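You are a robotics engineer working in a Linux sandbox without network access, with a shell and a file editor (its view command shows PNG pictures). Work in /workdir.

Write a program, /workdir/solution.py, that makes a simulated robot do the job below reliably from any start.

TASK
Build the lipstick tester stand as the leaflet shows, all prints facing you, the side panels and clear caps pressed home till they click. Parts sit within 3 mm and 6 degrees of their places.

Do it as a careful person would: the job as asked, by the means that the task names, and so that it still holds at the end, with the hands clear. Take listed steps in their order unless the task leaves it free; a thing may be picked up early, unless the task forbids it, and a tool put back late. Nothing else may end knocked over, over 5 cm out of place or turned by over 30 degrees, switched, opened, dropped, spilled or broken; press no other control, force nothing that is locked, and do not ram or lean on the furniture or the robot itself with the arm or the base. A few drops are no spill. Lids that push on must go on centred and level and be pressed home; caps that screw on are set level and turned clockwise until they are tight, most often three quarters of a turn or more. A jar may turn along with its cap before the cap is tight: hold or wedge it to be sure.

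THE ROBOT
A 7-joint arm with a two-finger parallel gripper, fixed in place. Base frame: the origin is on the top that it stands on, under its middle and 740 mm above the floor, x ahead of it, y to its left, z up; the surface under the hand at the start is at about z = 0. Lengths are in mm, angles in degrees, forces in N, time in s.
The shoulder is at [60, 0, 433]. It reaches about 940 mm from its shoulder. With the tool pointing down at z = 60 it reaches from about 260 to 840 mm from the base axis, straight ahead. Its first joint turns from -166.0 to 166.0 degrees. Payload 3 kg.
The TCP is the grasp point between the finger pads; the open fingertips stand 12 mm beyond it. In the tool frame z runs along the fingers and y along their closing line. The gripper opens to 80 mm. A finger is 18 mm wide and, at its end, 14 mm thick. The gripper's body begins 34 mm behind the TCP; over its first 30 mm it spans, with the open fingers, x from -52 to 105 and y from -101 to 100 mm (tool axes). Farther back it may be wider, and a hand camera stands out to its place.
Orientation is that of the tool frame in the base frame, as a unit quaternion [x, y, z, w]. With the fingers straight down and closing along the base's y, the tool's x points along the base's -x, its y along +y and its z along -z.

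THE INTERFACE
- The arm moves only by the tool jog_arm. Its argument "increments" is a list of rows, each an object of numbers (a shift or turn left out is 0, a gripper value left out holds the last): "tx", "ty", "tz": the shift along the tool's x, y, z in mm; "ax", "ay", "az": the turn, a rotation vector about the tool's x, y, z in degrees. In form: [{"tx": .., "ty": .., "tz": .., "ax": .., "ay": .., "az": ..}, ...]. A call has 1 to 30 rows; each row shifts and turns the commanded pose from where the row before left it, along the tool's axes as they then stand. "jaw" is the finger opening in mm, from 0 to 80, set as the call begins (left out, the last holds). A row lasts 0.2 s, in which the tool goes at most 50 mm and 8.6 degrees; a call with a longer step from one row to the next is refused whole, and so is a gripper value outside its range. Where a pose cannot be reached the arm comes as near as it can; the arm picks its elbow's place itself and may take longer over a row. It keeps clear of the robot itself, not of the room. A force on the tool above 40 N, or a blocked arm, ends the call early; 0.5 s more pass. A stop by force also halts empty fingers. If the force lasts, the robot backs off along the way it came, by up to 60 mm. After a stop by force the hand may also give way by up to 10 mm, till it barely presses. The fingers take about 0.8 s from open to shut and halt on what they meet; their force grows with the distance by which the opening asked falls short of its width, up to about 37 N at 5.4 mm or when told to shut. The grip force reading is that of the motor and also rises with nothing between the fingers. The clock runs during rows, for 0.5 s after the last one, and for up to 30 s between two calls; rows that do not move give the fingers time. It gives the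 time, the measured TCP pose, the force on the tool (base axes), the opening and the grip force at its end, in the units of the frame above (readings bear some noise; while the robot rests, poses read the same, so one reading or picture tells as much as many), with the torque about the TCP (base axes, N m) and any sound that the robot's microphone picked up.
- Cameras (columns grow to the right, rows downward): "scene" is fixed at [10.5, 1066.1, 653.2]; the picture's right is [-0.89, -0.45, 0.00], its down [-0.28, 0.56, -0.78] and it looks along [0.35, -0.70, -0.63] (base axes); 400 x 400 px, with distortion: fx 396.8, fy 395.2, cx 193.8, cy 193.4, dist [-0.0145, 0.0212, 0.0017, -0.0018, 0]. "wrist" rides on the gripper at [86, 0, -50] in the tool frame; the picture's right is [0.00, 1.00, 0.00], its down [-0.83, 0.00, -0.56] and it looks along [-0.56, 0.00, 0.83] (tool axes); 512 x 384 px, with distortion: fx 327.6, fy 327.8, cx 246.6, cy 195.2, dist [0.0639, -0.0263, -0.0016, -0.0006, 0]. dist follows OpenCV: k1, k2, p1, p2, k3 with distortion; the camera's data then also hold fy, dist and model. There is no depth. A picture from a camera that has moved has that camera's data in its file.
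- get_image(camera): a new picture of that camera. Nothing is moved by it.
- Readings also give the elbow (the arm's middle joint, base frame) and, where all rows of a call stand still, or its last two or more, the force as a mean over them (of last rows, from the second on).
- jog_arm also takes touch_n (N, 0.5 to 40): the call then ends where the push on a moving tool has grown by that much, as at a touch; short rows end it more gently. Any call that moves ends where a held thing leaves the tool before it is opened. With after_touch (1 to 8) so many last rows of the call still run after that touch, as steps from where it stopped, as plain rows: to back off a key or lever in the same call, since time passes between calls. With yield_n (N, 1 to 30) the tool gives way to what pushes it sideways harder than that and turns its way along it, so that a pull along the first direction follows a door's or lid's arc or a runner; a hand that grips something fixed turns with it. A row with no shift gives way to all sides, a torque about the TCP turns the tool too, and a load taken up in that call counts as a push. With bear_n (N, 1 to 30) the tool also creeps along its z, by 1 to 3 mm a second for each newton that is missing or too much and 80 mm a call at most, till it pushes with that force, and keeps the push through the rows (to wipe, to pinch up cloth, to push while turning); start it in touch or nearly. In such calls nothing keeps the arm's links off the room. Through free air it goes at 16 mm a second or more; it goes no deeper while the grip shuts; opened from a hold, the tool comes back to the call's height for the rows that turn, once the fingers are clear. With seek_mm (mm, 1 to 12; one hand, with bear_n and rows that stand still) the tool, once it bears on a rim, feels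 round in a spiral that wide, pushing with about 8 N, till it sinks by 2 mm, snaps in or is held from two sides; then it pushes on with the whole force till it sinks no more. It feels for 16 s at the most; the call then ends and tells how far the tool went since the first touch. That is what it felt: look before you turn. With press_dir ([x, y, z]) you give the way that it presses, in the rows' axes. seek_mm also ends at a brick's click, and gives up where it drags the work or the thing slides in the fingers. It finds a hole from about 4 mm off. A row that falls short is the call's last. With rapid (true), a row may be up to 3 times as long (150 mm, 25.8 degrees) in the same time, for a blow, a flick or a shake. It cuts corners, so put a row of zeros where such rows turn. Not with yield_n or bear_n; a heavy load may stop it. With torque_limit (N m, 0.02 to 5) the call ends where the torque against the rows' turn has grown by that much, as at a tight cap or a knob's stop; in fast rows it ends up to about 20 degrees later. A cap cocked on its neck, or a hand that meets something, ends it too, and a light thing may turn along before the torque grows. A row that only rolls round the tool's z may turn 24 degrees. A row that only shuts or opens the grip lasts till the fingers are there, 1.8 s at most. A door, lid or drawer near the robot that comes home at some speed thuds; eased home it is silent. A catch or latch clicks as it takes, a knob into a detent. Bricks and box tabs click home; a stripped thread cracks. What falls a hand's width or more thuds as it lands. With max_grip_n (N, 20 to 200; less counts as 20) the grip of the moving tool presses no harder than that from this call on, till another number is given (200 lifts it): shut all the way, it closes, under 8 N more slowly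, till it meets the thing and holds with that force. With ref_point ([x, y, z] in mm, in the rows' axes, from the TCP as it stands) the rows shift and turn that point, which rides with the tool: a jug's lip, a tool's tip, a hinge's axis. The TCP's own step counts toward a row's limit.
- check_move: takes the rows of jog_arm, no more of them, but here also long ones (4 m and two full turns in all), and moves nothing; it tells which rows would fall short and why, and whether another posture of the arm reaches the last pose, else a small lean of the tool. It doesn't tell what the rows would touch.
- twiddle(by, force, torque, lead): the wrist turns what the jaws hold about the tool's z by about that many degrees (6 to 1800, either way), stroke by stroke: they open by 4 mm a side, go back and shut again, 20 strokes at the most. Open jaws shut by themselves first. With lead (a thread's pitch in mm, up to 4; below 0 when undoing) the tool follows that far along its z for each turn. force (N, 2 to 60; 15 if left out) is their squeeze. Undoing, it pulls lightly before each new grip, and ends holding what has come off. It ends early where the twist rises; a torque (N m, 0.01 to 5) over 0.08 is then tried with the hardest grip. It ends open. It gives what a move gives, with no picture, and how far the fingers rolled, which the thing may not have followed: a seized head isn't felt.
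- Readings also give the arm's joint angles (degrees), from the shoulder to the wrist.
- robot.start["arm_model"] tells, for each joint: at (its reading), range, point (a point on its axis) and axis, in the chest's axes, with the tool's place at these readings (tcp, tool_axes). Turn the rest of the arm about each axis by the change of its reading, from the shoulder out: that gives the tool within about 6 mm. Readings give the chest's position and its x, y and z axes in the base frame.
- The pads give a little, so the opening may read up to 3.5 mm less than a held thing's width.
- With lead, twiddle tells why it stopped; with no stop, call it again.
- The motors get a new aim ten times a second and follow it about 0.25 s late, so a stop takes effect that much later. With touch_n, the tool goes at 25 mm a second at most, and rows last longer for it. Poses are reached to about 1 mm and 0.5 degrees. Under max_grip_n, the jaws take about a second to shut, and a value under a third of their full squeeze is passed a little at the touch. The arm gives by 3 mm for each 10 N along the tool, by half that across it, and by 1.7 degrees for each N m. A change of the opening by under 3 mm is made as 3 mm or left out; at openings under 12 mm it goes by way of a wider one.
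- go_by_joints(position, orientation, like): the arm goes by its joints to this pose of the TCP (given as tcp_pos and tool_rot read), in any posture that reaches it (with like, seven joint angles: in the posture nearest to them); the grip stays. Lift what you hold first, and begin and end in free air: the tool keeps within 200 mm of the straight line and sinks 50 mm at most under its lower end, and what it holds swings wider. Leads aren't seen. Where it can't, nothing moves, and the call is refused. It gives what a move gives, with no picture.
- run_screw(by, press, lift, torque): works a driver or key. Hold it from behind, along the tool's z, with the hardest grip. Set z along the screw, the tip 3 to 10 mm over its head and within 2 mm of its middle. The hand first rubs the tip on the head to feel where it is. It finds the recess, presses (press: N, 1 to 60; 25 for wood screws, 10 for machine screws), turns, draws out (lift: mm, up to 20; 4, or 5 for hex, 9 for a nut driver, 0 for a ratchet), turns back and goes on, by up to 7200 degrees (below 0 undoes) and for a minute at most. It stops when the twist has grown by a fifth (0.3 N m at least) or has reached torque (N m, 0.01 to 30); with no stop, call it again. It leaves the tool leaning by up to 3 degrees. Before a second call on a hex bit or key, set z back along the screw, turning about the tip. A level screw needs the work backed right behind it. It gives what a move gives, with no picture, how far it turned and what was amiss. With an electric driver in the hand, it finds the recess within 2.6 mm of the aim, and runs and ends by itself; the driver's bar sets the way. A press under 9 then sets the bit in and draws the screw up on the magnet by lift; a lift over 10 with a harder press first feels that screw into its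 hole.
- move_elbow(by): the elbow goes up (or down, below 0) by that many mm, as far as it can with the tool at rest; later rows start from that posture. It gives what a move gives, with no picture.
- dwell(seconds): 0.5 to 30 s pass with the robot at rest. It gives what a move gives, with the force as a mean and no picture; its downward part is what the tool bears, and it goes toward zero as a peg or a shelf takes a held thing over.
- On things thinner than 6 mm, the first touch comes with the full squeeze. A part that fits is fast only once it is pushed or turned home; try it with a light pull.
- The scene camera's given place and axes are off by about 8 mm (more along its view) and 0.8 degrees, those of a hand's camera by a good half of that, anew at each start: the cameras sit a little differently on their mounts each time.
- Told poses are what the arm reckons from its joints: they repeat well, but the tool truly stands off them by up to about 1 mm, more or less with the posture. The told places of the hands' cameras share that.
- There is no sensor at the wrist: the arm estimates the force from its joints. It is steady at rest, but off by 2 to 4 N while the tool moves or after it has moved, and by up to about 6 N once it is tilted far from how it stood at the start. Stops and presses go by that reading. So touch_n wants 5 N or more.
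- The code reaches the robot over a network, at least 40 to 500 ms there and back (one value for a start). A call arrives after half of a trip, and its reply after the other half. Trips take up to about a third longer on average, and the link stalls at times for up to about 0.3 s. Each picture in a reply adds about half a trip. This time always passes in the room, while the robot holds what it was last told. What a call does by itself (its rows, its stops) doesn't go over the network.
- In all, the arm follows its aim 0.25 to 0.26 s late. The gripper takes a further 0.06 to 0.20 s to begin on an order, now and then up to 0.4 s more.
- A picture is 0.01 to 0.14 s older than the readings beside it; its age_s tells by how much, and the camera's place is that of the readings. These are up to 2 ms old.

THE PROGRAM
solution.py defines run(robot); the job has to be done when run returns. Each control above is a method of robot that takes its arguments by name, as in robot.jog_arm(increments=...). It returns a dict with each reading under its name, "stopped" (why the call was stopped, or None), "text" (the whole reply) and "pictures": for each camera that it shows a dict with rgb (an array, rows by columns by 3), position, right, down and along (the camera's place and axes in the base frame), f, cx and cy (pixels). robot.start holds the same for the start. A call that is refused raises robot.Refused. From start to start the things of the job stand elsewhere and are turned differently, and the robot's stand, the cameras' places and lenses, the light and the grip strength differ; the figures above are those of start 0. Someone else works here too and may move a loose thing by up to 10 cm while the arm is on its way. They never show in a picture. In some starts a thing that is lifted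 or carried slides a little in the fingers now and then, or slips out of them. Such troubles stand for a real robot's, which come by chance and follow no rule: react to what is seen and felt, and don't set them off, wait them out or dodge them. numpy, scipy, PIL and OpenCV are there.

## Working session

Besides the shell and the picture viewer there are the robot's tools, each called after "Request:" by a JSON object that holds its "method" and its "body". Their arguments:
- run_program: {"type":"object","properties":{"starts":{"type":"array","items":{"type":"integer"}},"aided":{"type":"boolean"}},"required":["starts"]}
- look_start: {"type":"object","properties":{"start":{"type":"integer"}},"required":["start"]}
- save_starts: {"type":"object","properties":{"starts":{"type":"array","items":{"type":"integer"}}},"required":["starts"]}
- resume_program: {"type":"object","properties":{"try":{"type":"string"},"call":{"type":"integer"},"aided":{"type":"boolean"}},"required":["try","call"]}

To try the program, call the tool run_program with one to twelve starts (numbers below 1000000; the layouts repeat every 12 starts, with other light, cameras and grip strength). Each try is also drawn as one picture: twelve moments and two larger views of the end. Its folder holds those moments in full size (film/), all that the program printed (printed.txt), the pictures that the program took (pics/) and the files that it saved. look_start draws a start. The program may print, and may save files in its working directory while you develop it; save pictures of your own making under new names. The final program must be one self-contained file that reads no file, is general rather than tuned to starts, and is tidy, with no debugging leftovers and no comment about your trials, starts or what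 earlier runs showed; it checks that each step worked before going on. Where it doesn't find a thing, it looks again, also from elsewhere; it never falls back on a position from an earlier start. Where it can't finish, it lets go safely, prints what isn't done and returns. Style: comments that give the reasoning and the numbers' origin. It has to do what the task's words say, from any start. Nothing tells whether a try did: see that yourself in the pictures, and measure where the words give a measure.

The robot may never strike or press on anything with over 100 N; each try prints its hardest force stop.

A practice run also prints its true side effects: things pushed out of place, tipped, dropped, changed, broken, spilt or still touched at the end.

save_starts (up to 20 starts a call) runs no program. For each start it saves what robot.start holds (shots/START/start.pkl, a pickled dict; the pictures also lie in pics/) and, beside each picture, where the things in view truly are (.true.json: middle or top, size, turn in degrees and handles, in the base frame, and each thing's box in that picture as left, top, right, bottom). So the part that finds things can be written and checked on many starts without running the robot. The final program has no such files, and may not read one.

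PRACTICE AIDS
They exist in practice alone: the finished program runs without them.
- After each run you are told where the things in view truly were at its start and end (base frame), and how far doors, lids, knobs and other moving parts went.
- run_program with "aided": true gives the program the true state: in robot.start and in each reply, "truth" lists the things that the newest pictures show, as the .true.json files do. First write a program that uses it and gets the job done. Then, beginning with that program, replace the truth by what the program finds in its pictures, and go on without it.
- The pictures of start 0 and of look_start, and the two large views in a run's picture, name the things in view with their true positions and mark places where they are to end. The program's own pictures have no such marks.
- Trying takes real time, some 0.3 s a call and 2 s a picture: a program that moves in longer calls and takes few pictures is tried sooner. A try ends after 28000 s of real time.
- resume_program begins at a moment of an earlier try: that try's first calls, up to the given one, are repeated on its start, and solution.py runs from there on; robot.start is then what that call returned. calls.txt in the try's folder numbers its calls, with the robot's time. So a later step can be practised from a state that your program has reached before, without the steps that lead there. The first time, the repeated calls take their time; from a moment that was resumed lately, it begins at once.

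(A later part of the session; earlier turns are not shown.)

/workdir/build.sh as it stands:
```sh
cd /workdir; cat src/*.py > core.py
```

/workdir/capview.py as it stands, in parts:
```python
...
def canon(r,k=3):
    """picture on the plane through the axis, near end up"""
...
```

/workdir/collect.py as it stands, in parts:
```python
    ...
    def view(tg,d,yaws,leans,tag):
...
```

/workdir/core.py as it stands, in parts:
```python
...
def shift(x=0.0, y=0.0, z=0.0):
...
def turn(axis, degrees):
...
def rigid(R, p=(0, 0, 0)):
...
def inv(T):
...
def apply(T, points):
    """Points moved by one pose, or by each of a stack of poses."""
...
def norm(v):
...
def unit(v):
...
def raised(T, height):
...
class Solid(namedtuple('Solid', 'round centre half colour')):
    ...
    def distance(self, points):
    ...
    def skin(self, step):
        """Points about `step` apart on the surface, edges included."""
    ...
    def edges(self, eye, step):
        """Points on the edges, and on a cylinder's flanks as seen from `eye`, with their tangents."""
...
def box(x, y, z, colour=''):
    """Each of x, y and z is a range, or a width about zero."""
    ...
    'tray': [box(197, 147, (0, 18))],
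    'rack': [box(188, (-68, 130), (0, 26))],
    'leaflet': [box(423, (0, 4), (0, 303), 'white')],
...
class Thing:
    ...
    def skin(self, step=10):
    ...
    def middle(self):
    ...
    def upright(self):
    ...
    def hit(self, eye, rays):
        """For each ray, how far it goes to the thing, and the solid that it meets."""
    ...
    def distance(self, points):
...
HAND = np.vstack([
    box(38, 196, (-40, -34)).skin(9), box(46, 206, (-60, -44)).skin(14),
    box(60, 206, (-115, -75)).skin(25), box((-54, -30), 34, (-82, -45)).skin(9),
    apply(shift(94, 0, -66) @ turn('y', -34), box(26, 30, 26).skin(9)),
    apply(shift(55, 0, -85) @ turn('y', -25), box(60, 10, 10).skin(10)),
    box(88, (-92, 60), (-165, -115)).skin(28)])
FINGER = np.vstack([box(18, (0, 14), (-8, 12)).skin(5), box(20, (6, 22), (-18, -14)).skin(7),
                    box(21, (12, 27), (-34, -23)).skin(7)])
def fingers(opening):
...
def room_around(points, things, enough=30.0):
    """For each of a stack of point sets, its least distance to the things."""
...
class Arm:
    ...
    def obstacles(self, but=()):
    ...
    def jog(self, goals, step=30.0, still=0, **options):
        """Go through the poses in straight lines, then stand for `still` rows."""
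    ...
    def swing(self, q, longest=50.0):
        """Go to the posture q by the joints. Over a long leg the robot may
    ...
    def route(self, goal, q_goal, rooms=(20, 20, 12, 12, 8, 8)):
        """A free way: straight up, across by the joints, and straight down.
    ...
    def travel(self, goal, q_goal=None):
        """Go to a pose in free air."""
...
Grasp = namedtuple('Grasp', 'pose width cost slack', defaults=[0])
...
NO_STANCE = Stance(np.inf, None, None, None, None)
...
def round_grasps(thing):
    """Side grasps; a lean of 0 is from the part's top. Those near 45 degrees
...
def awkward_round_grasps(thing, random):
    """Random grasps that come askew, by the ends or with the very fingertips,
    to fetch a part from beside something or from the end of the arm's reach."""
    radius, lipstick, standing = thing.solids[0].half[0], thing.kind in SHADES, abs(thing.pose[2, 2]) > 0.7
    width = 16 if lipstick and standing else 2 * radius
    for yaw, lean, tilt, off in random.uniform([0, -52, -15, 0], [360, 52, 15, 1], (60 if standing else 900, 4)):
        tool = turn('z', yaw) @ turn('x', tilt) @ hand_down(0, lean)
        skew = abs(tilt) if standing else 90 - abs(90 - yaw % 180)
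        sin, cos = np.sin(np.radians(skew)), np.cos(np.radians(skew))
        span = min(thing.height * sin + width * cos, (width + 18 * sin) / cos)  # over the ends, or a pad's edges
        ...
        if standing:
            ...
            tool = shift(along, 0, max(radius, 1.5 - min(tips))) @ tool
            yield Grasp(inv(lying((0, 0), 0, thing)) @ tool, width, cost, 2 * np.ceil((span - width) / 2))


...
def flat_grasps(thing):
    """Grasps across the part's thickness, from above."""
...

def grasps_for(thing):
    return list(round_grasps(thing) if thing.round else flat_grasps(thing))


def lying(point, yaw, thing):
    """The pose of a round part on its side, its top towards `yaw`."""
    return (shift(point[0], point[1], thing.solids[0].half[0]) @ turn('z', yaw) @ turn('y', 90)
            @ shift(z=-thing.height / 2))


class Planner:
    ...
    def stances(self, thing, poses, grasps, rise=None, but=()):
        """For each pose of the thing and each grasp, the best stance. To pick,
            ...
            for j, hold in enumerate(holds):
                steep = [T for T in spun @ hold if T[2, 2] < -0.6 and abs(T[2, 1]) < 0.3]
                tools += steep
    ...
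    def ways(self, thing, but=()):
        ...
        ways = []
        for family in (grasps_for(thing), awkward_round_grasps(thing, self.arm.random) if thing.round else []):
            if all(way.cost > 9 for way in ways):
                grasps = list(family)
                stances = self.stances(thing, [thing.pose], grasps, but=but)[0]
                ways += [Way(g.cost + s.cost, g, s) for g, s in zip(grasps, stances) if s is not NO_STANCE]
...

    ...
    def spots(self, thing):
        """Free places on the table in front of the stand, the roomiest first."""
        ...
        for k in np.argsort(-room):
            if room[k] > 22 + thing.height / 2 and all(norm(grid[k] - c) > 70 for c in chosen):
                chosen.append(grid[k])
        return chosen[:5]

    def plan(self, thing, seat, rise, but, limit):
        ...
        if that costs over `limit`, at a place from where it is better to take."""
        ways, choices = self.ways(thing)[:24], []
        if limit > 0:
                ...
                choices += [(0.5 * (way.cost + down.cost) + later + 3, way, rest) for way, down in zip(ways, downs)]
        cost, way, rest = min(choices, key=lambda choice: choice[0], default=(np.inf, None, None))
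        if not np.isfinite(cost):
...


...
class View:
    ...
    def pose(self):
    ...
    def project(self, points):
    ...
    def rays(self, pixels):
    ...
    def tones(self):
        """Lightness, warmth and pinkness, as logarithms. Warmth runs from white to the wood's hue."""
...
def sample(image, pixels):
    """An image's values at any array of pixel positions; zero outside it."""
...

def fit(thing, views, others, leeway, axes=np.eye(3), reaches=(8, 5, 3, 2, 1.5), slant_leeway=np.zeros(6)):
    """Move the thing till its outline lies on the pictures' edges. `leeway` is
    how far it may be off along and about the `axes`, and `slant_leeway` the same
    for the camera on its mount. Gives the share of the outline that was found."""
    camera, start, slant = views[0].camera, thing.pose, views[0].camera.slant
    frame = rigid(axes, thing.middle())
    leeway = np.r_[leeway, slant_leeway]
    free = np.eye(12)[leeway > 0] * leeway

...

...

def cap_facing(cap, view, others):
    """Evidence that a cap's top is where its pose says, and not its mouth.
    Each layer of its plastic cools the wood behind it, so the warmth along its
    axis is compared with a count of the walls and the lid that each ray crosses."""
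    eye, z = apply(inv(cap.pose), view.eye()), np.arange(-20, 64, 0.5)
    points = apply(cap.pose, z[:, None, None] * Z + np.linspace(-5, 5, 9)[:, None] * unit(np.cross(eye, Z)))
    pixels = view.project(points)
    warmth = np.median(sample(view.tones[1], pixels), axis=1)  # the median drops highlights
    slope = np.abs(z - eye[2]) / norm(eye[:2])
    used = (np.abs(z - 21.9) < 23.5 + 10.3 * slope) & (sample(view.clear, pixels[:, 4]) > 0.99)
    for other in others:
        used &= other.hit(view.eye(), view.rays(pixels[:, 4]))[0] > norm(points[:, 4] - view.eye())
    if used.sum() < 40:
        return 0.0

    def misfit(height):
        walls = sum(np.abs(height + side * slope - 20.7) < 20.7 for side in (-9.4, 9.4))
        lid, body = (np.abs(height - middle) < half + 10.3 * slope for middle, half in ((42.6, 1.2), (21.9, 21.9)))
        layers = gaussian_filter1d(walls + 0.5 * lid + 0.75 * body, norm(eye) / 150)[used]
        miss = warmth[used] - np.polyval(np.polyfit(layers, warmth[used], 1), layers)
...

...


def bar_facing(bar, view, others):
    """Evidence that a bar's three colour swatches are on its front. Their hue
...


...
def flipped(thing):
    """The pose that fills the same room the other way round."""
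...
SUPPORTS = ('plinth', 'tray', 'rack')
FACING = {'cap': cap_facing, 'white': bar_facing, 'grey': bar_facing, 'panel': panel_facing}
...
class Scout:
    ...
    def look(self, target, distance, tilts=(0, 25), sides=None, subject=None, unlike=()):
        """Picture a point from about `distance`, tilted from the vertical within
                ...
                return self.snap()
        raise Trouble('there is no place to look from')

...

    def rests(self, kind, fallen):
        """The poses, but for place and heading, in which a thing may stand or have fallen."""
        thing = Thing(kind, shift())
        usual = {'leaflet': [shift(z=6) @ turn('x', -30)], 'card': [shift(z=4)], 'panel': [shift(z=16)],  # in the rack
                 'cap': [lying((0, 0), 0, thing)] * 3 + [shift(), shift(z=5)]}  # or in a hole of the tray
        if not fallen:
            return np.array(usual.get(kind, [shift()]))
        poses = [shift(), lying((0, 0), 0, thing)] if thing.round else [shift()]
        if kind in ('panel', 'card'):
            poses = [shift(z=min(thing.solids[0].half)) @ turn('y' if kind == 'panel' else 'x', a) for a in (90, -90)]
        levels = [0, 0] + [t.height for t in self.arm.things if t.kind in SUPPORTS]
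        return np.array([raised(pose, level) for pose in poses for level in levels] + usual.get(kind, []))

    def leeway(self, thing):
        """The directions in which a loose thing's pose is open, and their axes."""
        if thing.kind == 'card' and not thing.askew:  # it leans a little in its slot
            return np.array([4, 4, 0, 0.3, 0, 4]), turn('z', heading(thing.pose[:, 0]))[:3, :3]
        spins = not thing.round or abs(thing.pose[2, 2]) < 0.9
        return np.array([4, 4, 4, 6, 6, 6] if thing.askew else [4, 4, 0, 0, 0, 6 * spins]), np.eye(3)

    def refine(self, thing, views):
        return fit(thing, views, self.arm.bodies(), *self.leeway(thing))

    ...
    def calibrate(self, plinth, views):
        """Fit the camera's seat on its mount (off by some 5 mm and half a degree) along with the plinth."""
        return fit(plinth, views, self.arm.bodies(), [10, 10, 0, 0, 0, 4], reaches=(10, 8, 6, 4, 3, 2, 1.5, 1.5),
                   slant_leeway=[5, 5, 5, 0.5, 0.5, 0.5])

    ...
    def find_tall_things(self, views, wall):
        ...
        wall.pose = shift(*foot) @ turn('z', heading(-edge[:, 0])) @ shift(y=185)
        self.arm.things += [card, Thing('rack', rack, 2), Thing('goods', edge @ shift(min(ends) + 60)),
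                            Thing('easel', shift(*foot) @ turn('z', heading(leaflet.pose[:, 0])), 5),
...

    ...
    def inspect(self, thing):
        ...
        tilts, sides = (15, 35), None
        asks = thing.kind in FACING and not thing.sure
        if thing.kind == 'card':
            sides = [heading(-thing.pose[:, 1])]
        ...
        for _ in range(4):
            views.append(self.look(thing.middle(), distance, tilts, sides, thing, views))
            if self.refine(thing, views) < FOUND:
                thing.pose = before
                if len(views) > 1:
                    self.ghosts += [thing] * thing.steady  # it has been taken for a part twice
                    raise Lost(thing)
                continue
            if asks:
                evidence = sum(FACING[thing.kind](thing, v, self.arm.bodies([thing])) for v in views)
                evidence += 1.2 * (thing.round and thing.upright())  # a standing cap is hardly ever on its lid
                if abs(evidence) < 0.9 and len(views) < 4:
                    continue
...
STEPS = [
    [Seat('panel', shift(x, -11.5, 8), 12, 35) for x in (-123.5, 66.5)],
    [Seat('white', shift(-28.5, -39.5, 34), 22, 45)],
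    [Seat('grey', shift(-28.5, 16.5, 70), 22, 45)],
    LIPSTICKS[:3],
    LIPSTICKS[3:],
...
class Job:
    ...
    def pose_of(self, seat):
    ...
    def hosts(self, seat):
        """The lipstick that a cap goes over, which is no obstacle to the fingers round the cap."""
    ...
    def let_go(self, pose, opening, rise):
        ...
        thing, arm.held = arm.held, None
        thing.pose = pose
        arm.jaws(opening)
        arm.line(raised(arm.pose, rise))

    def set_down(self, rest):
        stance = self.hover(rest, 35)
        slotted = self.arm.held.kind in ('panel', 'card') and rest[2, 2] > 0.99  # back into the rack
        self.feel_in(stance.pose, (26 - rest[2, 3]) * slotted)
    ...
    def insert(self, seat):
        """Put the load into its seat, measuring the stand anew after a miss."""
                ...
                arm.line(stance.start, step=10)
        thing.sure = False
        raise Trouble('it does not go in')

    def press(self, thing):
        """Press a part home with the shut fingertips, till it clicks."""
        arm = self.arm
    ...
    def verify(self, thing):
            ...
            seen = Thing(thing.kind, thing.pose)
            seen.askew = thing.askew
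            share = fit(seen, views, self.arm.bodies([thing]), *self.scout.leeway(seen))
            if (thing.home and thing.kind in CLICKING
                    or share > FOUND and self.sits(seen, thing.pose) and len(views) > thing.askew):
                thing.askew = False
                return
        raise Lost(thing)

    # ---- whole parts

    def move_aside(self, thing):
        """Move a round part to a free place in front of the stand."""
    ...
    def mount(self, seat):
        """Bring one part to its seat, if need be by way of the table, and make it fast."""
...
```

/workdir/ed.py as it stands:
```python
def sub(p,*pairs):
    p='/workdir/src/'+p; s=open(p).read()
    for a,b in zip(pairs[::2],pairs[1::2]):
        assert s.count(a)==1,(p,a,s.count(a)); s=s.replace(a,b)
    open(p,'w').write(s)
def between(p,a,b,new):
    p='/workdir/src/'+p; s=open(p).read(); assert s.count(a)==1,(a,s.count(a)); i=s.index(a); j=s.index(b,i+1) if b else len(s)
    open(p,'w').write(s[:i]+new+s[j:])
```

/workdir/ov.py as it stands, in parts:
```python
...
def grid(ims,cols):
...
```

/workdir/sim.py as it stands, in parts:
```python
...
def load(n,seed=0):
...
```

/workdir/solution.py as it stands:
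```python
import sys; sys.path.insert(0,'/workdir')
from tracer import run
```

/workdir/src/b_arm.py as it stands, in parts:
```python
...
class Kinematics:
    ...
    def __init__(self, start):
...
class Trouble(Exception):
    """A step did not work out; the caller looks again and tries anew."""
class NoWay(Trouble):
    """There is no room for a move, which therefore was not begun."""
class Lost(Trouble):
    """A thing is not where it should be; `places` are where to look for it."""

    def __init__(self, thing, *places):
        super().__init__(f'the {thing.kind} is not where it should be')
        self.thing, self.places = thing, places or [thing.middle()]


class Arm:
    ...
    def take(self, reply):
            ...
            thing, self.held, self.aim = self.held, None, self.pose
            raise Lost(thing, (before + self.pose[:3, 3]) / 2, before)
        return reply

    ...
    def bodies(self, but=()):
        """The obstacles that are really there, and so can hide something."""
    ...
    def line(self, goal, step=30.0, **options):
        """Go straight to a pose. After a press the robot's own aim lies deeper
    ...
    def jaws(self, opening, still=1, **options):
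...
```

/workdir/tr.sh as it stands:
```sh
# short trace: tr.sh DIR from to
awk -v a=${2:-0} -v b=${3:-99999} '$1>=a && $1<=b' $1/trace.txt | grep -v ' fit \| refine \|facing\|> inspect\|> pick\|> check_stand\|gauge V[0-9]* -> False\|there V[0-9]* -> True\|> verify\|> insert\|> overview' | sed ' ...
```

View /workdir/v/ov.png

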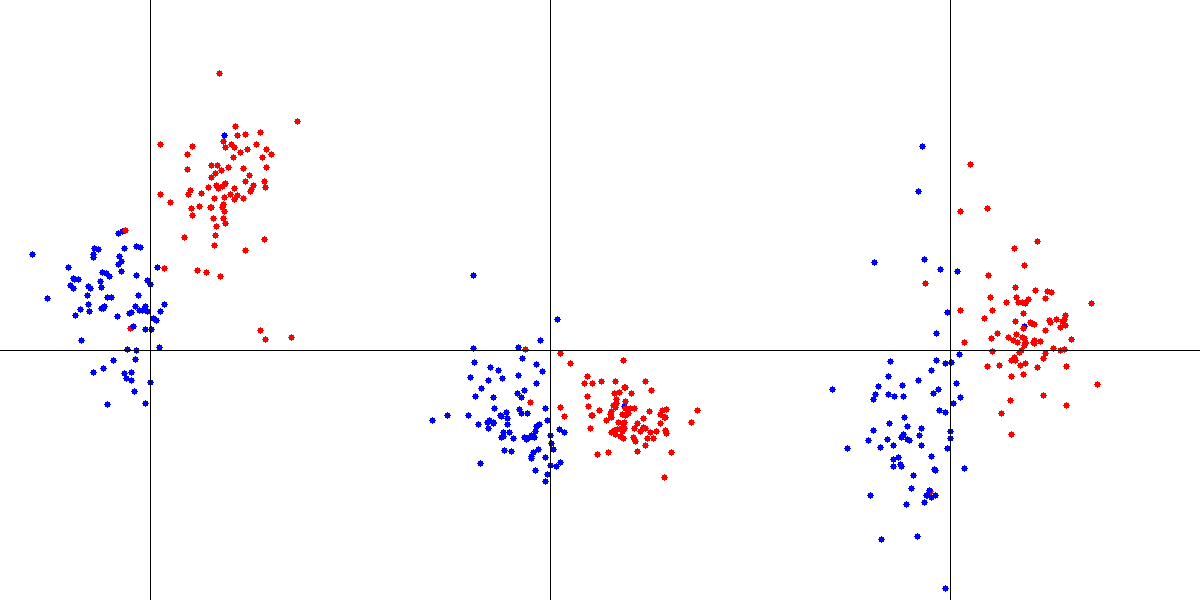

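```bash
cd /workdir; python - <<'E'
import pickle,numpy as np,cv2,ov,glob,json
from capview import *
ims=[]
for r in rows:
    if (r['d'][-6:],r['n']) in (('start5',98),('start5',102),('start7',87)) or (r['s'] in(5,7) and r['lab']):
        im,lid,a=canon(r,4); im=(im*min(2,150/im.mean())).clip(0,255).astype(np.uint8).copy()
        cv2.putText(im,'%s %d:%d'%('L' if lid else 'M',r['s'],r['n']),(1,12),0,0.45,(0,0,255)); ims.append(im); print(r['d'],r['n'],r['cap'].middle().round(),r['h'],r['lab'],r['e'])
cv2.imwrite('v/ov.png',ov.grid(ims,9)[...,::-1])
for s in (5,17,7,19):
  for f in glob.glob(f'/workdir/shots/{s}/pics/*scene.true.json'):
    j=json.load(open(f)); print(s,[(t['centre'],t['yaw']) for t in (j if isinstance(j,list) else j.get('things',[])) if 'cap' in t['name']])
E
```

```text
runs/027_start5 75 [424. 578.  10.] -85.0 -1.0 -0.84
runs/027_start5 81 [424. 578.  10.] -85.0 -1.0 -0.6
runs/027_start5 98 [268. 715.  10.] 143.0 1.0 -0.87
runs/027_start5 102 [268. 715.  10.] 143.0 1.0 -0.73
runs/027_start5 107 [214. 733.  10.] -95.0 -1.0 -0.04
runs/027_start5 109 [214. 733.  10.] -95.0 -1.0 -0.11
runs/027_start5 112 [214. 733.  10.] -95.0 -1.0 -0.01
runs/027_start5 115 [214. 733.  10.] -95.0 -1.0 -0.05
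runs/027_start7 67 [ 262. -129.   10.] -169.0 1.0 1.06
runs/027_start7 87 [ 598. -528.   10.] 3.0 0 0.73
runs/027_start7 91 [ 726. -335.   10.] 113.0 1.0 0.87
runs/027_start7 99 [ 726. -335.   10.] 113.0 1.0 0.55
runs/027_start7 102 [616. -82.  10.] 132.0 1.0 1.3
runs/028_start19 64 [ 261. -129.   10.] 11.0 -1.0 -1.07
runs/028_start19 75 [ 726. -339.   10.] 113.0 1.0 1.29
runs/028_start19 78 [615. -83.  10.] 132.0 1.0 1.21
5 [([424.0, 577.0, 11.0], 95.0), ([215.0, 732.0, 11.0], 85.0), ([269.0, 714.0, 11.0], 53.0)]
17 [([424.0, 577.0, 11.0], 95.0), ([215.0, 732.0, 11.0], 85.0), ([269.0, 714.0, 11.0], 53.0)]
7 [([262.0, -129.0, 11.0], -170.0), ([725.0, -337.0, 11.0], 113.0), ([614.0, -81.0, 11.0], 132.0)]
19 [([262.0, -129.0, 11.0], -170.0), ([725.0, -337.0, 11.0], 113.0), ([614.0, -81.0, 11.0], 132.0)]
```

View /workdir/v/ov.png

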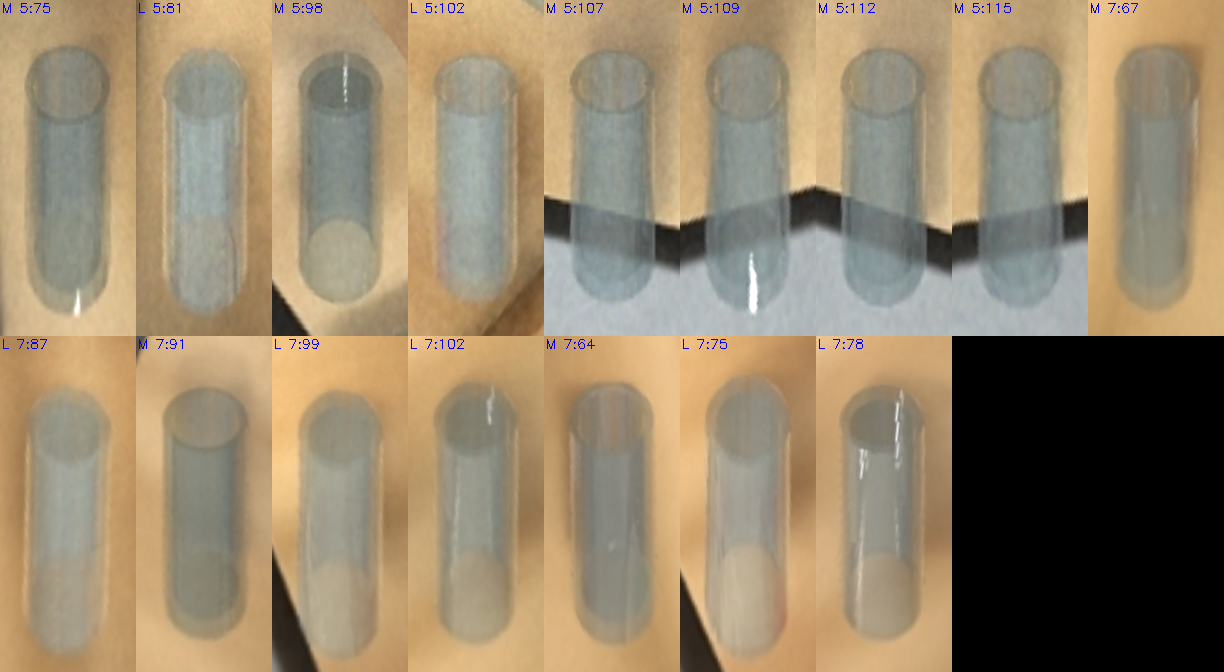

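```bash
cd /workdir; cat > capg.py <<'E'
import pickle,numpy as np,itertools
Pf,lid,info=pickle.load(open('capf.pkl','rb')); r=np.arange(4,16.01,0.5)
for i,x in enumerate(info):
    if x[0]=='runs/027_start5' and x[1] in(98,102): lid[i]=x[1]==98
y=np.where(lid,1,-1)
def m(k,c,a,b): return Pf[:,k,(r>=a)&(r<=b),c].mean(1)
zones={'in':(5,7.5),'rim':(9,10),'out':(11.5,13)}
F={}
for k in range(4):
  for c in range(2):
    for a,b in itertools.combinations(zones,2): F[k,c,a,b]=m(k,c,*zones[a])-m(k,c,*zones[b])
for n in (2,3,4):
  res=[]
  for ks in itertools.combinations(F,n):
    A=np.c_[np.array([F[k] for k in ks]).T,np.ones(len(y))]; w=np.linalg.lstsq(A,y,rcond=None)[0]; s=A@w*y
    res.append((-np.sort(s)[:8].mean(),ks,w.round(2),np.sort(s)[:8].round(2),np.mean(s>0.7).round(2)))
  for x in sorted(res,key=lambda x:x[0])[:4]: print(*x[1:])
E
python capg.py
```

```text
((1, 0, 'in', 'rim'), (2, 1, 'in', 'rim')) [-14.49  16.68  -0.73] [-0.17  0.03  0.13  0.19  0.22  0.22  0.22  0.27] 0.71
((1, 0, 'in', 'out'), (2, 1, 'in', 'rim')) [-7.32 23.58 -1.17] [-0.07  0.04  0.05  0.05  0.08  0.14  0.15  0.16] 0.61
((1, 0, 'in', 'rim'), (1, 1, 'rim', 'out')) [-13.27 -21.49   0.13] [-0.27 -0.26 -0.08 -0.03  0.11  0.23  0.24  0.25] 0.67
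((1, 0, 'in', 'rim'), (3, 1, 'in', 'rim')) [-2.008e+01  4.190e+00  2.000e-02] [-0.41 -0.07  0.05  0.07  0.11  0.13  0.15  0.16] 0.61
((1, 0, 'in', 'rim'), (2, 1, 'in', 'rim'), (3, 1, 'in', 'rim')) [-12.67  18.04   5.36  -0.38] [0.15 0.21 0.24 0.31 0.33 0.33 0.33 0.33] 0.76
((1, 0, 'in', 'out'), (1, 1, 'rim', 'out'), (2, 1, 'in', 'rim')) [ -5.14 -20.36  15.17  -0.49] [-0.06  0.11  0.24  0.25  0.3   0.31  0.34  0.37] 0.76
((0, 0, 'in', 'rim'), (1, 0, 'in', 'out'), (1, 1, 'rim', 'out')) [ -4.88  -5.52 -27.63   0.13] [0.13 0.13 0.14 0.18 0.2  0.27 0.29 0.37] 0.73
((1, 0, 'in', 'rim'), (2, 1, 'in', 'out'), (3, 1, 'in', 'rim')) [-12.85  11.74   6.46  -0.29] [-0.08  0.14  0.21  0.25  0.27  0.28  0.29  0.32] 0.74
((1, 0, 'in', 'rim'), (2, 1, 'in', 'rim'), (3, 0, 'in', 'rim'), (3, 1, 'in', 'rim')) [-11.18  17.55   1.84   5.35  -0.36] [0.2  0.22 0.29 0.36 0.37 0.4  0.42 0.46] 0.78
((1, 0, 'in', 'rim'), (1, 0, 'rim', 'out'), (2, 1, 'in', 'rim'), (3, 1, 'in', 'rim')) [-12.06  -2.05  18.24   5.11  -0.48] [0.22 0.26 0.29 0.33 0.33 0.37 0.42 0.42] 0.74
((1, 0, 'in', 'rim'), (1, 0, 'in', 'out'), (2, 1, 'in', 'rim'), (3, 1, 'in', 'rim')) [-10.01  -2.05  18.24   5.11  -0.48] [0.22 0.26 0.29 0.33 0.33 0.37 0.42 0.42] 0.74
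((1, 0, 'in', 'out'), (1, 0, 'rim', 'out'), (2, 1, 'in', 'rim'), (3, 1, 'in', 'rim')) [-12.06  10.01  18.24   5.11  -0.48] [0.22 0.26 0.29 0.33 0.33 0.37 0.42 0.42] 0.74
```

```bash
cd /workdir; python lg.py runs/029_start3 633 638 | cut -c1-260; sh tr.sh runs/029_start2 40 107 210
```

```text
633 jog_arm 1 [ 0.2 -0.1 10.2  0.   0.   0. ] {} -> [203.5, -100.5, 76.0] [0.8, 1.5, 0.0] 51.5 1038.5 None  {}
634 jog_arm 9 [ 0.  0. 45.  0.  0.  0.] {'touch_n': 9} -> [176.0, -100.3, 40.1] [-0.7, 1.2, 0.4] 51.5 1040.9 None  {}
635 jog_arm 2 [ 0.  0. -0.  0.  0.  0.] {'jaw': 0.0, 'max_grip_n': 200} -> [176.1, -100.2, 40.2] [-0.4, 1.1, 0.1] 39.9 1042.6 None  {}
636 jog_arm 2 [ 12.3   0.  -15.8   0.    0.    0. ] {} -> [176.0, -100.0, 59.9] [0.1, 1.5, -2.6] 39.9 1043.6 None  {}
637 jog_arm 2 [ 28.1   0.1 -35.   -0.2   0.2  -0.5] {} -> [175.7, -100.3, 105.4] [-0.4, 1.2, -1.7] 20.0 1045.7 stopped in row 2: the held thing left the tool; the commanded pose is now the measured one  {'stopped in row 2': 'the held thing left the tool; the c
 53 83 9 calibrate plinth(597.8 92.1 -0.0 y-140.2) [V11 V14 V18 V20 V23 V25] -> 0.59 now plinth(597.5 91.5 -0.0 y-140.7)
 53 83 11 search tray [V11 V14 V18 V20 V23 V25] arr -> [tray(711.2 359.9 0.0 y135.0) 0.60]
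 53 83 12 search white [V11 V14 V18 V20 V23 V25] arr -> [white(459.5 253.0 -0.0 y-132.0) 0.75]
 53 83 14 search grey [V11 V14 V18 V20 V23 V25] arr -> [grey(524.9 202.2 0.0 y50.3) 0.71]
 53 83 14 search pot [V11 V14 V18 V20 V23 V25] arr -> [pot(322.8 250.6 0.0 y-55.1) 0.56]
 53 83 15 search peony [V11 V14 V18 V20 V23 V25] arr -> [peony(797.4 230.9 0.0 y53.5) 0.44]
 53 83 15 search coral [V11 V14 V18 V20 V23 V25] arr -> [coral(891.0 231.3 -0.0 y94.2) 0.40]
 53 83 16 search ruby [V11 V14 V18 V20 V23 V25] arr -> [ruby(468.8 470.6 0.0 y-117.0) 0.37]
 53 83 16 search violet [V11 V14 V18 V20 V23 V25] arr -> [violet(840.9 273.2 0.0 y-125.6) 0.43]
 53 83 17 search cocoa [V11 V14 V18 V20 V23 V25] arr -> [cocoa(804.1 179.8 -0.0 y-21.5) 0.50]
 53 83 17 search sand [V11 V14 V18 V20 V23 V25] arr -> [sand(398.4 314.2 -0.0 y-80.8) 0.34]
 53 83 18 search cap [V11 V14 V18 V20 V23 V25] arr -> [cap(592.5 330.9 10.4 top>-27 t90) 0.38]
 53 83 19 search cap [V11 V14 V18 V20 V23 V25] arr -> [cap(554.0 436.9 10.3 top>-110 t90) 0.40]
 53 83 20 search cap [V11 V14 V18 V20 V23 V25] arr -> [cap(830.8 299.2 10.3 top>-157 t90) 0.35]
 53 83 21 search cap [V11 V14 V18 V20 V23 V25] arr -> [cap(543.3 485.6 10.4 top>82 t90) 0.39]
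 53 83 22 search cap [V11 V14 V18 V20 V23 V25] arr -> [cap(631.5 546.5 10.3 top>-122 t90) 0.38]
 53 83 22 search cap [V11 V14 V18 V20 V23 V25] arr -> [cap(766.1 476.3 10.3 top>179 t90) 0.33]
 53 83 22 > clear_back 
 53 83 23 is_barred pot(322.8 250.6 0.0 y-55.1) -> False
 53 83 23 is_barred peony(797.4 230.9 0.0 y53.5) -> False
 53 83 24 is_barred coral(891.0 231.3 -0.0 y94.2) -> True
 53 83 24 > move_aside coral(891.0 231.3 -0.0 y94.2)
 57 105 25 ! plan NoWay no grasp of the coral has room
 57 105 25 ! move_aside NoWay no grasp of the coral has room
 57 105 25 > make_room coral(890.5 231.1 -0.0 y94.2)
 57 105 27 > move_aside cocoa(802.9 179.2 -0.0 y-21.5)
 60 112 31 plan cocoa(802.7 179.7 -0.0 y-21.5) (630.0 96.8 74.5 y-140.7) 35 [] -inf -> [way(c0.0 grasp(0 0 50 lean0 c0.0) yaw-82 tilt0 o28) (435.0 384.9 0.0 y0.0)]
 73 142 33 > set_down (435.0 384.9 0.0 y0.0)
 78 158 36 feel_in (435.0 384.9 49.7 y180.0 t180.0) 0.00 -> [0.00 False]
 80 160 36 is_barred ruby(468.8 470.6 0.0 y-117.0) -> False
 80 160 37 is_barred violet(840.9 273.2 0.0 y-125.6) -> False
 80 160 37 is_barred cocoa(435.0 384.9 0.0 y0.0) -> False
 80 160 37 is_barred sand(398.4 314.2 -0.0 y-80.8) -> False
 80 160 38 is_barred cap(592.5 330.9 10.4 top>-27 t90) -> False
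 80 160 38 is_barred cap(554.0 436.9 10.3 top>-110 t90) -> False
 80 160 38 is_barred cap(830.8 299.2 10.3 top>-157 t90) -> False
 80 160 38 is_barred cap(543.3 485.6 10.4 top>82 t90) -> False
 80 160 38 is_barred cap(631.5 546.5 10.3 top>-122 t90) -> False
 80 160 39 is_barred cap(766.1 476.3 10.3 top>179 t90) -> False
 80 160 40 is_barred coral(890.5 231.1 -0.0 y94.2) -> True
 80 160 40 > move_aside coral(890.5 231.1 -0.0 y94.2)
 86 174 44 plan coral(891.2 231.6 -0.0 y94.2) (594.5 140.1 38.5 y-140.7) 35 [] -inf -> [way(c15.7 grasp(-7 -0 55 lean39 c7.7) yaw-20 tilt39 slack4 o32) (304.1 355.4 0.0 y0.0)]
 96 196 45 > set_down (304.1 355.4 0.0 y0.0)
 105 221 50 feel_in (305.6 362.4 54.8 top>-110 t142) 0.00 -> [1.74 False]
 107 224 50 > mount seat:panel(-124,-12)
```

```bash
cd /workdir; python - <<'E'
from ed import *
between('d_eyes.py','def cap_facing(','def bar_facing(','''def cap_facing(cap, view, others):
    """Evidence that a lying cap's top is where its pose says, and not its mouth.
    Seen at a slant, a lid is darker than its rim and a mouth lighter, and through
    a mouth the wood looks warmer. The weights are fitted on pictures of caps."""
    eye = apply(inv(cap.pose), view.eye())
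    up, a = unit(eye * (X + Y)), np.radians(np.linspace(-45, 45, 13))[:, None]
    near, far = (43.8, 0) if eye[2] > 21.9 else (0, 43.8)
    evidence = -0.38
    for z, side, tone, weight in ((near, 1, 0, -12.7), (far, -1, 1, 18.0), (far, 1, 1, 5.4)):
        arc = side * np.cos(a) * up + np.sin(a) * np.cross(Z, up)
        points = apply(cap.pose, z * Z + np.array([5, 5.8, 6.6, 7.4, 9, 9.5, 10])[:, None, None] * arc)
        if is_seen(points, view, others).mean() < 0.8:
            return 0.0
        values = sample(view.tones[tone], view.project(points))
        evidence += weight * np.median(values[:4].mean(0) - values[4:].mean(0))  # the median drops highlights
    return evidence * np.sign(near - far)


''')
sub('d_eyes.py','''def cap_facing(''','''def is_seen(points, view, others):
    """For each point, if it is in the picture and neither the fingers nor the others hide it."""
    pixels = view.project(points)
    seen = sample(view.clear, pixels) > 0.99
    for other in others:
        seen &= other.hit(view.eye(), view.rays(pixels))[0] > norm(points - view.eye()) - 2
    return seen


def cap_facing(''',
'''    pixels = view.project(points)
    hues = sample(np.dstack(view.tones[1:]), pixels)
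    seen = sample(view.clear, pixels) > 0.99
    for other in others:
        seen &= other.hit(view.eye(), view.rays(pixels))[0] > norm(points - view.eye())
    contrast = norm(hues[:, 1:4].mean(1) - hues[:, ::4].mean(1))[seen.all(1)]
''','''    hues = sample(np.dstack(view.tones[1:]), view.project(points))
    contrast = norm(hues[:, 1:4].mean(1) - hues[:, ::4].mean(1))[is_seen(points, view, others).all(1)]
''',
'''def fit(thing, views, others, leeway, axes=np.eye(3), reaches=(8, 5, 3, 2, 1.5), slant_leeway=np.zeros(6)):
    """Move the thing till its outline lies on the pictures' edges. `leeway` is
    how far it may be off along and about the `axes`, and `slant_leeway` the same
    for the camera on its mount. Gives the share of the outline that was found."""
    camera, start, slant = views[0].camera, thing.pose, views[0].camera.slant
    frame = rigid(axes, thing.middle())
''','''def fit(thing, views, others, leeway, frame, reaches=(8, 5, 3, 2, 1.5), slant_leeway=np.zeros(6)):
    """Move the thing till its outline lies on the pictures' edges. `leeway` is how
    far it may be off along and about the axes of `frame`, and `slant_leeway` the
    same for the camera on its mount. Gives the share of the outline that was found."""
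    camera, start, slant = views[0].camera, thing.pose, views[0].camera.slant
''')
between('e_scout.py','    def leeway(','    def refine(','''    def leeway(self, thing):
        """The directions in which a thing's pose is open, and the frame that they are in."""
        if thing.kind == 'card' and not thing.askew:  # it may lean a little about its foot
            return np.array([1, 0.3, 0, 3, 0, 0.3] if thing.seat else [4, 4, 0, 1, 0, 4]), thing.pose
        spins = not thing.round or abs(thing.pose[2, 2]) < 0.9
        return np.array([4, 4, 4, 6, 6, 6] if thing.askew else [4, 4, 0, 0, 0, 6 * spins]), shift(*thing.middle())

''')
sub('e_scout.py','''        return fit(plinth, views, self.arm.bodies(), [10, 10, 0, 0, 0, 4], reaches=(10, 8, 6, 4, 3, 2, 1.5, 1.5),
                   slant_leeway=[5, 5, 5, 0.5, 0.5, 0.5])''','''        return fit(plinth, views, self.arm.bodies(), [10, 10, 0, 0, 0, 4], plinth.pose,
                   reaches=(10, 8, 6, 4, 3, 2, 1.5, 1.5), slant_leeway=[5, 5, 5, 0.5, 0.5, 0.5])''',
'''        asks = thing.kind in FACING and not thing.sure
''','''        standing = thing.round and abs(thing.pose[2, 2]) > 0.7  # a cap is hardly ever on its lid
        asks = thing.kind in FACING and not thing.sure and not standing
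''',
'''                evidence += 1.2 * (thing.round and thing.upright())  # a standing cap is hardly ever on its lid
''','',
'''            views.append(self.look(thing.middle(), distance, tilts, sides, thing, views))
            if self.refine''','''            try:
                views.append(self.look(thing.middle(), distance, tilts, sides, thing, views))
            except NoWay:
                self.ghosts.append(thing)  # no part lies where the arm can't even look at it
                raise Lost(thing, []) from None
            if self.refine''',
'''        raise Trouble('there is no place to look from')''','''        raise NoWay('there is no place to look from')''',
'''                    raise Lost(thing)
                continue''','''                    raise Lost(thing)
                continue''')
sub('b_arm.py','''    def __init__(self, thing, *places):
        super().__init__(f'the {thing.kind} is not where it should be')
        self.thing, self.places = thing, places or [thing.middle()]''','''    def __init__(self, thing, places=None):
        super().__init__(f'the {thing.kind} is not where it should be')
        self.thing, self.places = thing, [thing.middle()] if places is None else places''',
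'''raise Lost(thing, (before + self.pose[:3, 3]) / 2, before)''','''raise Lost(thing, [(before + self.pose[:3, 3]) / 2, before])''')
sub('f_job.py','''        thing.pose = pose
        arm.jaws(opening)
        arm.line(raised(arm.pose, rise))
''','''        thing.pose = pose
        if thing.kind == 'card':  # it tips over in its slot from 0.9 degrees on, so steady it
            arm.jaws(6.5, still=8)
        else:
            arm.jaws(opening)
        arm.line(raised(arm.pose, rise), step=15)
''',
'''        thing.sure = False
        raise Trouble('it does not go in')''','''        thing.sure = False
        if seat.kind == 'cap' and gap > seat.depth + 14:  # its lid has met the lipstick's tip
            over = inv(thing.pose) @ flipped(thing)
            arm.hold, self.origin = arm.hold @ over, self.origin @ over
        raise Trouble('it does not go in')''',
'''            seen.askew = thing.askew
            share = fit(seen, views, self.arm.bodies([thing]), *self.scout.leeway(seen))
''','''            seen.askew, seen.seat = thing.askew, thing.seat
            share = fit(seen, views, self.arm.bodies([thing]), *self.scout.leeway(seen))
''',
'''                thing.askew = False
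                return
        raise Lost(thing)
''','''                thing.askew = False
                return
        if share < 0.3:
            raise Lost(thing)
        thing.seat, thing.home, thing.pose, thing.askew = None, False, seen.pose, True
        raise Trouble(f'the {thing.kind} does not sit well')
''')
E
sh build.sh; python - <<'E'
import pickle,numpy as np
from core import *
rows=[r for r in pickle.load(open('/workdir/capdata.pkl','rb'))]
for r in rows: r['v'].rgb=r['v'].rgb.astype(np.float32); r['new']=cap_facing(r['cap'],r['v'],r['others'])
print(np.round(sorted(r['new']*(r['lab'] or r['guess']) for r in rows if r['lab'] or r['guess']),2)[:40])
print([(r['d'][5:],r['n'],round(r['e'],2),round(float(r['new']),2)) for r in rows if not(r['lab'] or r['guess'])])
E
```

```text
[-1.39 -0.73  0.15  0.16  0.24  0.3   0.31  0.33  0.33  0.34  0.36  0.37
  0.41  0.41  0.41  0.43  0.44  0.45  0.49  0.5   0.52  0.54  0.56  0.57
  0.58  0.59  0.59  0.61  0.62  0.62  0.63  0.63  0.64  0.66  0.66  0.67
  0.67  0.68  0.68  0.69]
[('026_start1', 506, 0.39, 0.58), ('026_start1', 508, 0.4, 0.85), ('026_start1', 511, 0.24, 0.31), ('026_start1', 620, -0.27, -0.51), ('026_start1', 624, -0.76, -1.01), ('027_start1', 150, -0.17, -0.62), ('027_start1', 154, -0.51, -0.16), ('027_start1', 157, -0.22, -0.91), ('027_start11', 89, 0.92, 1.21), ('027_start11', 93, 0.45, 1.13), ('027_start11', 100, 0.73, 0.86), ('027_start5', 120, 0.25, -0.6), ('027_start5', 126, -0.6, 0.0), ('027_start5', 131, -0.03, -0.4), ('027_start5', 136, -0.64, 0.0), ('027_start9', 104, 0.66, 1.54), ('027_start9', 109, -0.45, 0.53), ('027_start9', 111, -0.38, 0.18), ('027_start9', 115, 0.78, 0.89), ('028_start10', 94, -0.39, -1.76), ('028_start10', 98, -0.69, -0.7), ('028_start4', 99, 0.92, 0.9), ('028_start6',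 89, -0.57, -1.19), ('028_start6', 93, -0.68, -0.89)]
```

```bash
cd /workdir; python - <<'E'
from ed import *
sub('a_shapes.py',"""'rack': [box(188, (-68, 130), (0, 26))],""","""'rack': [box(192, (-70, 132), (0, 26))],""")
sub('e_scout.py',"Thing('rack', rack, 2)","Thing('rack', rack)")
sub('c_plan.py','''def grasps_for(thing):
    return list(round_grasps(thing) if thing.round else flat_grasps(thing))
''','''def awkward_flat_grasps(thing, random):
    """Random grasps across any of the boxes that make up a fallen part."""
    down, floor = -thing.pose[2, :3], apply(thing.pose, thing.skin(1e3))[:, 2].min()
    pad = np.array([(x, 0, z) for x in np.arange(-8, 9, 2) for z in np.arange(-7, 12, 2)])  # 4 mm2 a point
    for _ in range(1200):
        solid = thing.solids[random.integers(len(thing.solids))]
        across = np.eye(3)[random.integers(3)] * random.choice([-1, 1])
        width = 2 * abs(solid.half @ across)
        if width > 64 or abs(down @ across) > 0.75:
            continue
        along = unit(down - (down @ across) * across)
        point = solid.centre + solid.half * random.uniform(-1, 1, 3) * (1 - np.abs(across))
        tool = rigid(np.c_[np.cross(across, along), across, along], point) @ turn('y', random.uniform(-52, 52))
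        hand = np.vstack([fingers(width + 6), fingers(max(width + 12, 14)), HAND])
        sunk = floor + 1.2 - apply(thing.pose @ tool, hand[:2 * len(FINGER)])[:, 2].min()
        tool = tool @ shift(z=-max(sunk, 0) / (down @ tool[:3, 2]))
        area = 4 * np.sum(solid.distance(apply(tool, pad)) < 0)
        way_in = apply(thing.pose @ tool, np.vstack([hand, hand - 15 * Z, hand - 30 * Z]))
        if area > 15 and thing.distance(way_in).min() + thing.margin > 1.5:
            yield Grasp(tool, width, 3 + 100 / area + norm(point - Z * thing.height / 3) / 15)


def grasps_for(thing):
    return list(round_grasps(thing) if thing.round else flat_grasps(thing))


def awkward_grasps_for(thing, random):
    return list((awkward_round_grasps if thing.round else awkward_flat_grasps)(thing, random))
''',
'''def lying(point, yaw, thing):
    """The pose of a round part on its side, its top towards `yaw`."""
    return (shift(point[0], point[1], thing.solids[0].half[0]) @ turn('z', yaw) @ turn('y', 90)
            @ shift(z=-thing.height / 2))
''','''def resting_poses(thing):
    """A part upright, on its side, and if it is not round on its other faces, its middle over the origin."""
    turns = [('y', 0), ('y', 90)] + [('y', -90), ('x', 90), ('x', -90), ('x', 180)] * (not thing.round)
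    poses = [turn(*t) @ shift(z=-thing.height / 2) for t in turns]
    return [raised(pose, -apply(pose, thing.solids[0].skin(1e3) if thing.round else thing.skin(1e3))[:, 2].min())
            for pose in poses]
''',
'inv(lying((0, 0), 0, thing)) @ tool','inv(side) @ tool',
'''    width = 16 if lipstick and standing else 2 * radius
''','''    width, side = 16 if lipstick and standing else 2 * radius, resting_poses(thing)[1]
''',
'''if T[2, 2] < -0.6 and abs(T[2, 1]) < 0.3]''','''if T[2, 2] < -0.6 and (abs(T[2, 1]) < 0.3 or not thing.round)]''',
'''        for family in (grasps_for(thing), awkward_round_grasps(thing, self.arm.random) if thing.round else []):
            if all(way.cost > 9 for way in ways):
                grasps = list(family)
''','''        for awkward in (False, True):
            if all(way.cost > 9 for way in ways) or not (thing.round or thing.upright()):
                grasps = awkward_grasps_for(thing, self.arm.random) if awkward else grasps_for(thing)
''',
'''            if room[k] > 22 + thing.height / 2 and all(norm(grid[k] - c) > 70 for c in chosen):
                chosen.append(grid[k])
        return chosen[:5]
''','''            if all(norm(grid[k] - c) > 70 for c in chosen):
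                chosen.append(grid[k])
        return chosen[:5]

    def rests(self, thing, pose):
        """A resting pose at the free places, turned every way."""
        yaws = [0] if thing.round and pose[2, 2] > 0.9 else range(0, 360, 30)
        rests = np.array([shift(*spot[:2]) @ turn('z', yaw) @ pose for spot in self.spots(thing) for yaw in yaws])
        return rests[room_around(apply(rests, thing.skin()), self.arm.obstacles([thing])) > 25] if len(rests) else []
''')
between('c_plan.py','        ways, choices = self.ways(thing)[:24], []','        cost, way, rest = min(choices','''        ways, choices = self.ways(thing)[:24 if thing.round else None], []
        if limit > 0:
            seated = self.stances(thing, [seat], [way.grasp for way in ways], rise, but)[0]
            choices += [(way.cost + down.cost, way, seat) for way, down in zip(ways, seated)]
        if ways and thing.kind != 'card' and all(cost > limit for cost, _, _ in choices):  # it can't be had flat
            ways = ways[:10] if thing.round else ways[::len(ways) // 40 + 1]
            for pose in resting_poses(thing):
                grasps, rests = grasps_for(thing), self.rests(thing, pose)
                if not thing.round and pose[2, 2] < 0.9:
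                    grasps = awkward_grasps_for(Thing(thing.kind, pose), self.arm.random)
                seated = self.stances(thing, [seat], grasps, rise, but)[0]
                grasps = [g._replace(cost=g.cost + s.cost) for g, s in zip(grasps, seated) if s is not NO_STANCE]
                grasps = sorted(grasps, key=lambda grasp: grasp.cost)[:16]
                for rest, downs, ups in zip(rests, self.stances(thing, rests, [way.grasp for way in ways], 35),
                                            self.stances(thing, rests, grasps)):
                    later = min([40] + [grasp.cost + up.cost for grasp, up in zip(grasps, ups)])
                    choices += [((way.cost + down.cost) / 2 + later + 3, way, rest) for way, down in zip(ways, downs)]
''')
between('e_scout.py','    def rests(self, kind, fallen):','    def leeway(','''    def rests(self, kind, fallen):
        """The poses, but for place and heading, in which a thing may stand or have fallen."""
        poses = resting_poses(Thing(kind, shift()))
        usual = {'leaflet': [shift(z=6) @ turn('x', -30)], 'card': [shift(z=4)], 'panel': [shift(z=16)],  # in the rack
                 'cap': [poses[1]] * 3 + [shift(), shift(z=5)]}  # or in a hole of the tray
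        if not fallen:
            return np.array(usual.get(kind, [shift()]))
        poses = [pose for pose in poses if pose[2, 3] < 30]  # only the steady ones
        levels = [0, 0] + [t.height for t in self.arm.things if t.kind in SUPPORTS]
        return np.array([raised(pose, level) for pose in poses for level in levels] + usual.get(kind, []))

''')
E
sh build.sh; python - <<'E'
import sys; sys.path.insert(0,'/workdir')
from core import *
import time
for k in ('panel','white','card','cap','ruby','pot'):
    t=Thing(k,shift()); print(k,[np.round(p[:3,3],1).tolist() for p in resting_poses(t)])
g=np.random.default_rng(0)
for k in ('panel','white'):
  for p in resting_poses(Thing(k,shift())):
    t0=time.time(); G=awkward_grasps_for(Thing(k,p),g); ok=[x for x in G if x.pose[2,2]<-0.6]
    print(k,p[2,:3].round(),len(G),len(ok),[(round(x.cost,1),x.width,x.pose[:3,3].round().tolist()) for x in sorted(ok,key=lambda x:x.cost)[:2]],round(time.time()-t0,2))
E
```

```text
panel [[0.0, 0.0, 0.0], [-42.0, 0.0, 3.0], [42.0, 0.0, 3.0], [0.0, 42.0, 50.0], [0.0, -42.0, 50.0], [0.0, 0.0, 84.0]]
white [[0.0, 0.0, 0.0], [-9.0, 0.0, 108.0], [9.0, 0.0, 108.0], [0.0, 9.0, 17.0], [0.0, -9.0, 17.0], [0.0, 0.0, 18.0]]
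card [[0.0, 0.0, 0.0], [-100.0, 0.0, 85.0], [100.0, 0.0, 85.0], [0.0, 100.0, 1.5], [0.0, -100.0, 1.5], [0.0, 0.0, 200.0]]
cap [[0.0, 0.0, 0.0], [-21.9, 0.0, 10.4]]
ruby [[0.0, 0.0, 0.0], [-36.0, 0.0, 10.3]]
pot [[0.0, 0.0, -0.3], [-27.0, 0.0, 20.0]]
panel [0. 0. 1.] 145 145 [(np.float64(4.2), np.float64(6.0), [0.0, -11.0, 24.0]), (np.float64(4.5), np.float64(6.0), [0.0, 13.0, 40.0])] 0.39
panel [-1.  0.  0.] 114 6 [(np.float64(9.2), np.float64(50.0), [-13.0, 25.0, 58.0]), (np.float64(10.0), np.float64(16.0), [-13.0, 28.0, 74.0])] 0.32
panel [1. 0. 0.] 124 6 [(np.float64(9.1), np.float64(50.0), [13.0, 25.0, 56.0]), (np.float64(9.3), np.float64(50.0), [13.0, 25.0, 62.0])] 0.32
panel [0. 1. 0.] 165 10 [(np.float64(5.7), np.float64(6.0), [0.0, 34.0, 33.0]), (np.float64(5.7), np.float64(6.0), [0.0, 32.0, 42.0])] 0.4
panel [ 0. -1.  0.] 238 19 [(np.float64(4.9), np.float64(6.0), [0.0, -23.0, 23.0]), (np.float64(5.0), np.float64(6.0), [0.0, -23.0, 25.0])] 0.4
panel [ 0.  0. -1.] 206 0 [] 0.38
white [0. 0. 1.] 332 332 [(np.float64(3.7), np.float64(34.0), [-1.0, 0.0, 14.0]), (np.float64(3.7), np.float64(34.0), [-1.0, 0.0, 16.0])] 0.15
white [-1.  0.  0.] 141 16 [(np.float64(5.2), np.float64(34.0), [-28.0, 0.0, 7.0]), (np.float64(7.3), np.float64(34.0), [-58.0, 0.0, 16.0])] 0.27
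white [1. 0. 0.] 144 13 [(np.float64(5.9), np.float64(34.0), [39.0, 0.0, 13.0]), (np.float64(6.6), np.float64(34.0), [49.0, 0.0, 11.0])] 0.28
white [0. 1. 0.] 247 0 [] 0.15
white [ 0. -1.  0.] 243 0 [] 0.15
white [ 0.  0. -1.] 312 0 [] 0.16
```

```bash
cd /workdir; python - <<'E'
from ed import *
sub('c_plan.py',"""        tool = rigid(np.c_[np.cross(across, along), across, along], point) @ turn('y', random.uniform(-52, 52))
""","""        lean = np.clip(random.normal(0, 50), -45, 45)  # 45 degrees either way stands a flat part up
        tool = rigid(np.c_[np.cross(across, along), across, along], point) @ turn('y', lean)
""")
E
sh build.sh
cat > droptest.py <<'E'
# dev: drop each of the chosen kinds once on its way, to practise the recovery
import core,tracer,numpy as np
from core import *
def run(robot,kinds=('panel','panel','white','grey'),steps=3):
    g=np.random.default_rng(int(abs(robot.start['pictures']['wrist']['f'])*1000)); todo=list(kinds); del core.STEPS[steps:]
    insert=Job.insert; seen=set()
    def ins(s,seat):
        arm=s.arm; t=arm.held
        if t.kind in todo and id(seat) not in seen:
            todo.remove(t.kind); seen.add(id(seat)); where=g.choice(['lift','mid','mid','hover'])
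            st=s.planner.stances(t,[s.pose_of(seat)],[Grasp(inv(arm.hold),arm.grip,0)],seat.rise,s.hosts(seat))[0][0]
            if where=='lift': arm.line(raised(arm.pose,g.uniform(20,60)))
            elif where=='hover': arm.travel(st.start,st.q)
            else:
                lift,stops=arm.route(st.start,st.q)
                if lift: arm.line(raised(arm.pose,lift))
                path=np.vstack([np.linspace(a,b,10) for a,b in zip(stops,stops[1:])]); k=int(g.uniform(0.25,0.85)*len(path))
                for q in stops[1:k//10+1]: arm.swing(q)
                arm.swing(path[k])
            arm.held=None; arm.jog(arm.aim@shift(*g.normal(0,6,2)),jaw=arm.width+25.,still=5); print('DROP',t.kind,where,arm.pose[:3,3].round())
            raise Lost(t,[arm.pose[:3,3]])
        insert(s,seat)
    Job.insert=ins; Job.clear_back=lambda s:None
    tracer.run(robot)
E
echo "import sys; sys.path.insert(0,'/workdir')
from droptest import run" > solution.py
```

```text
(no output)
```

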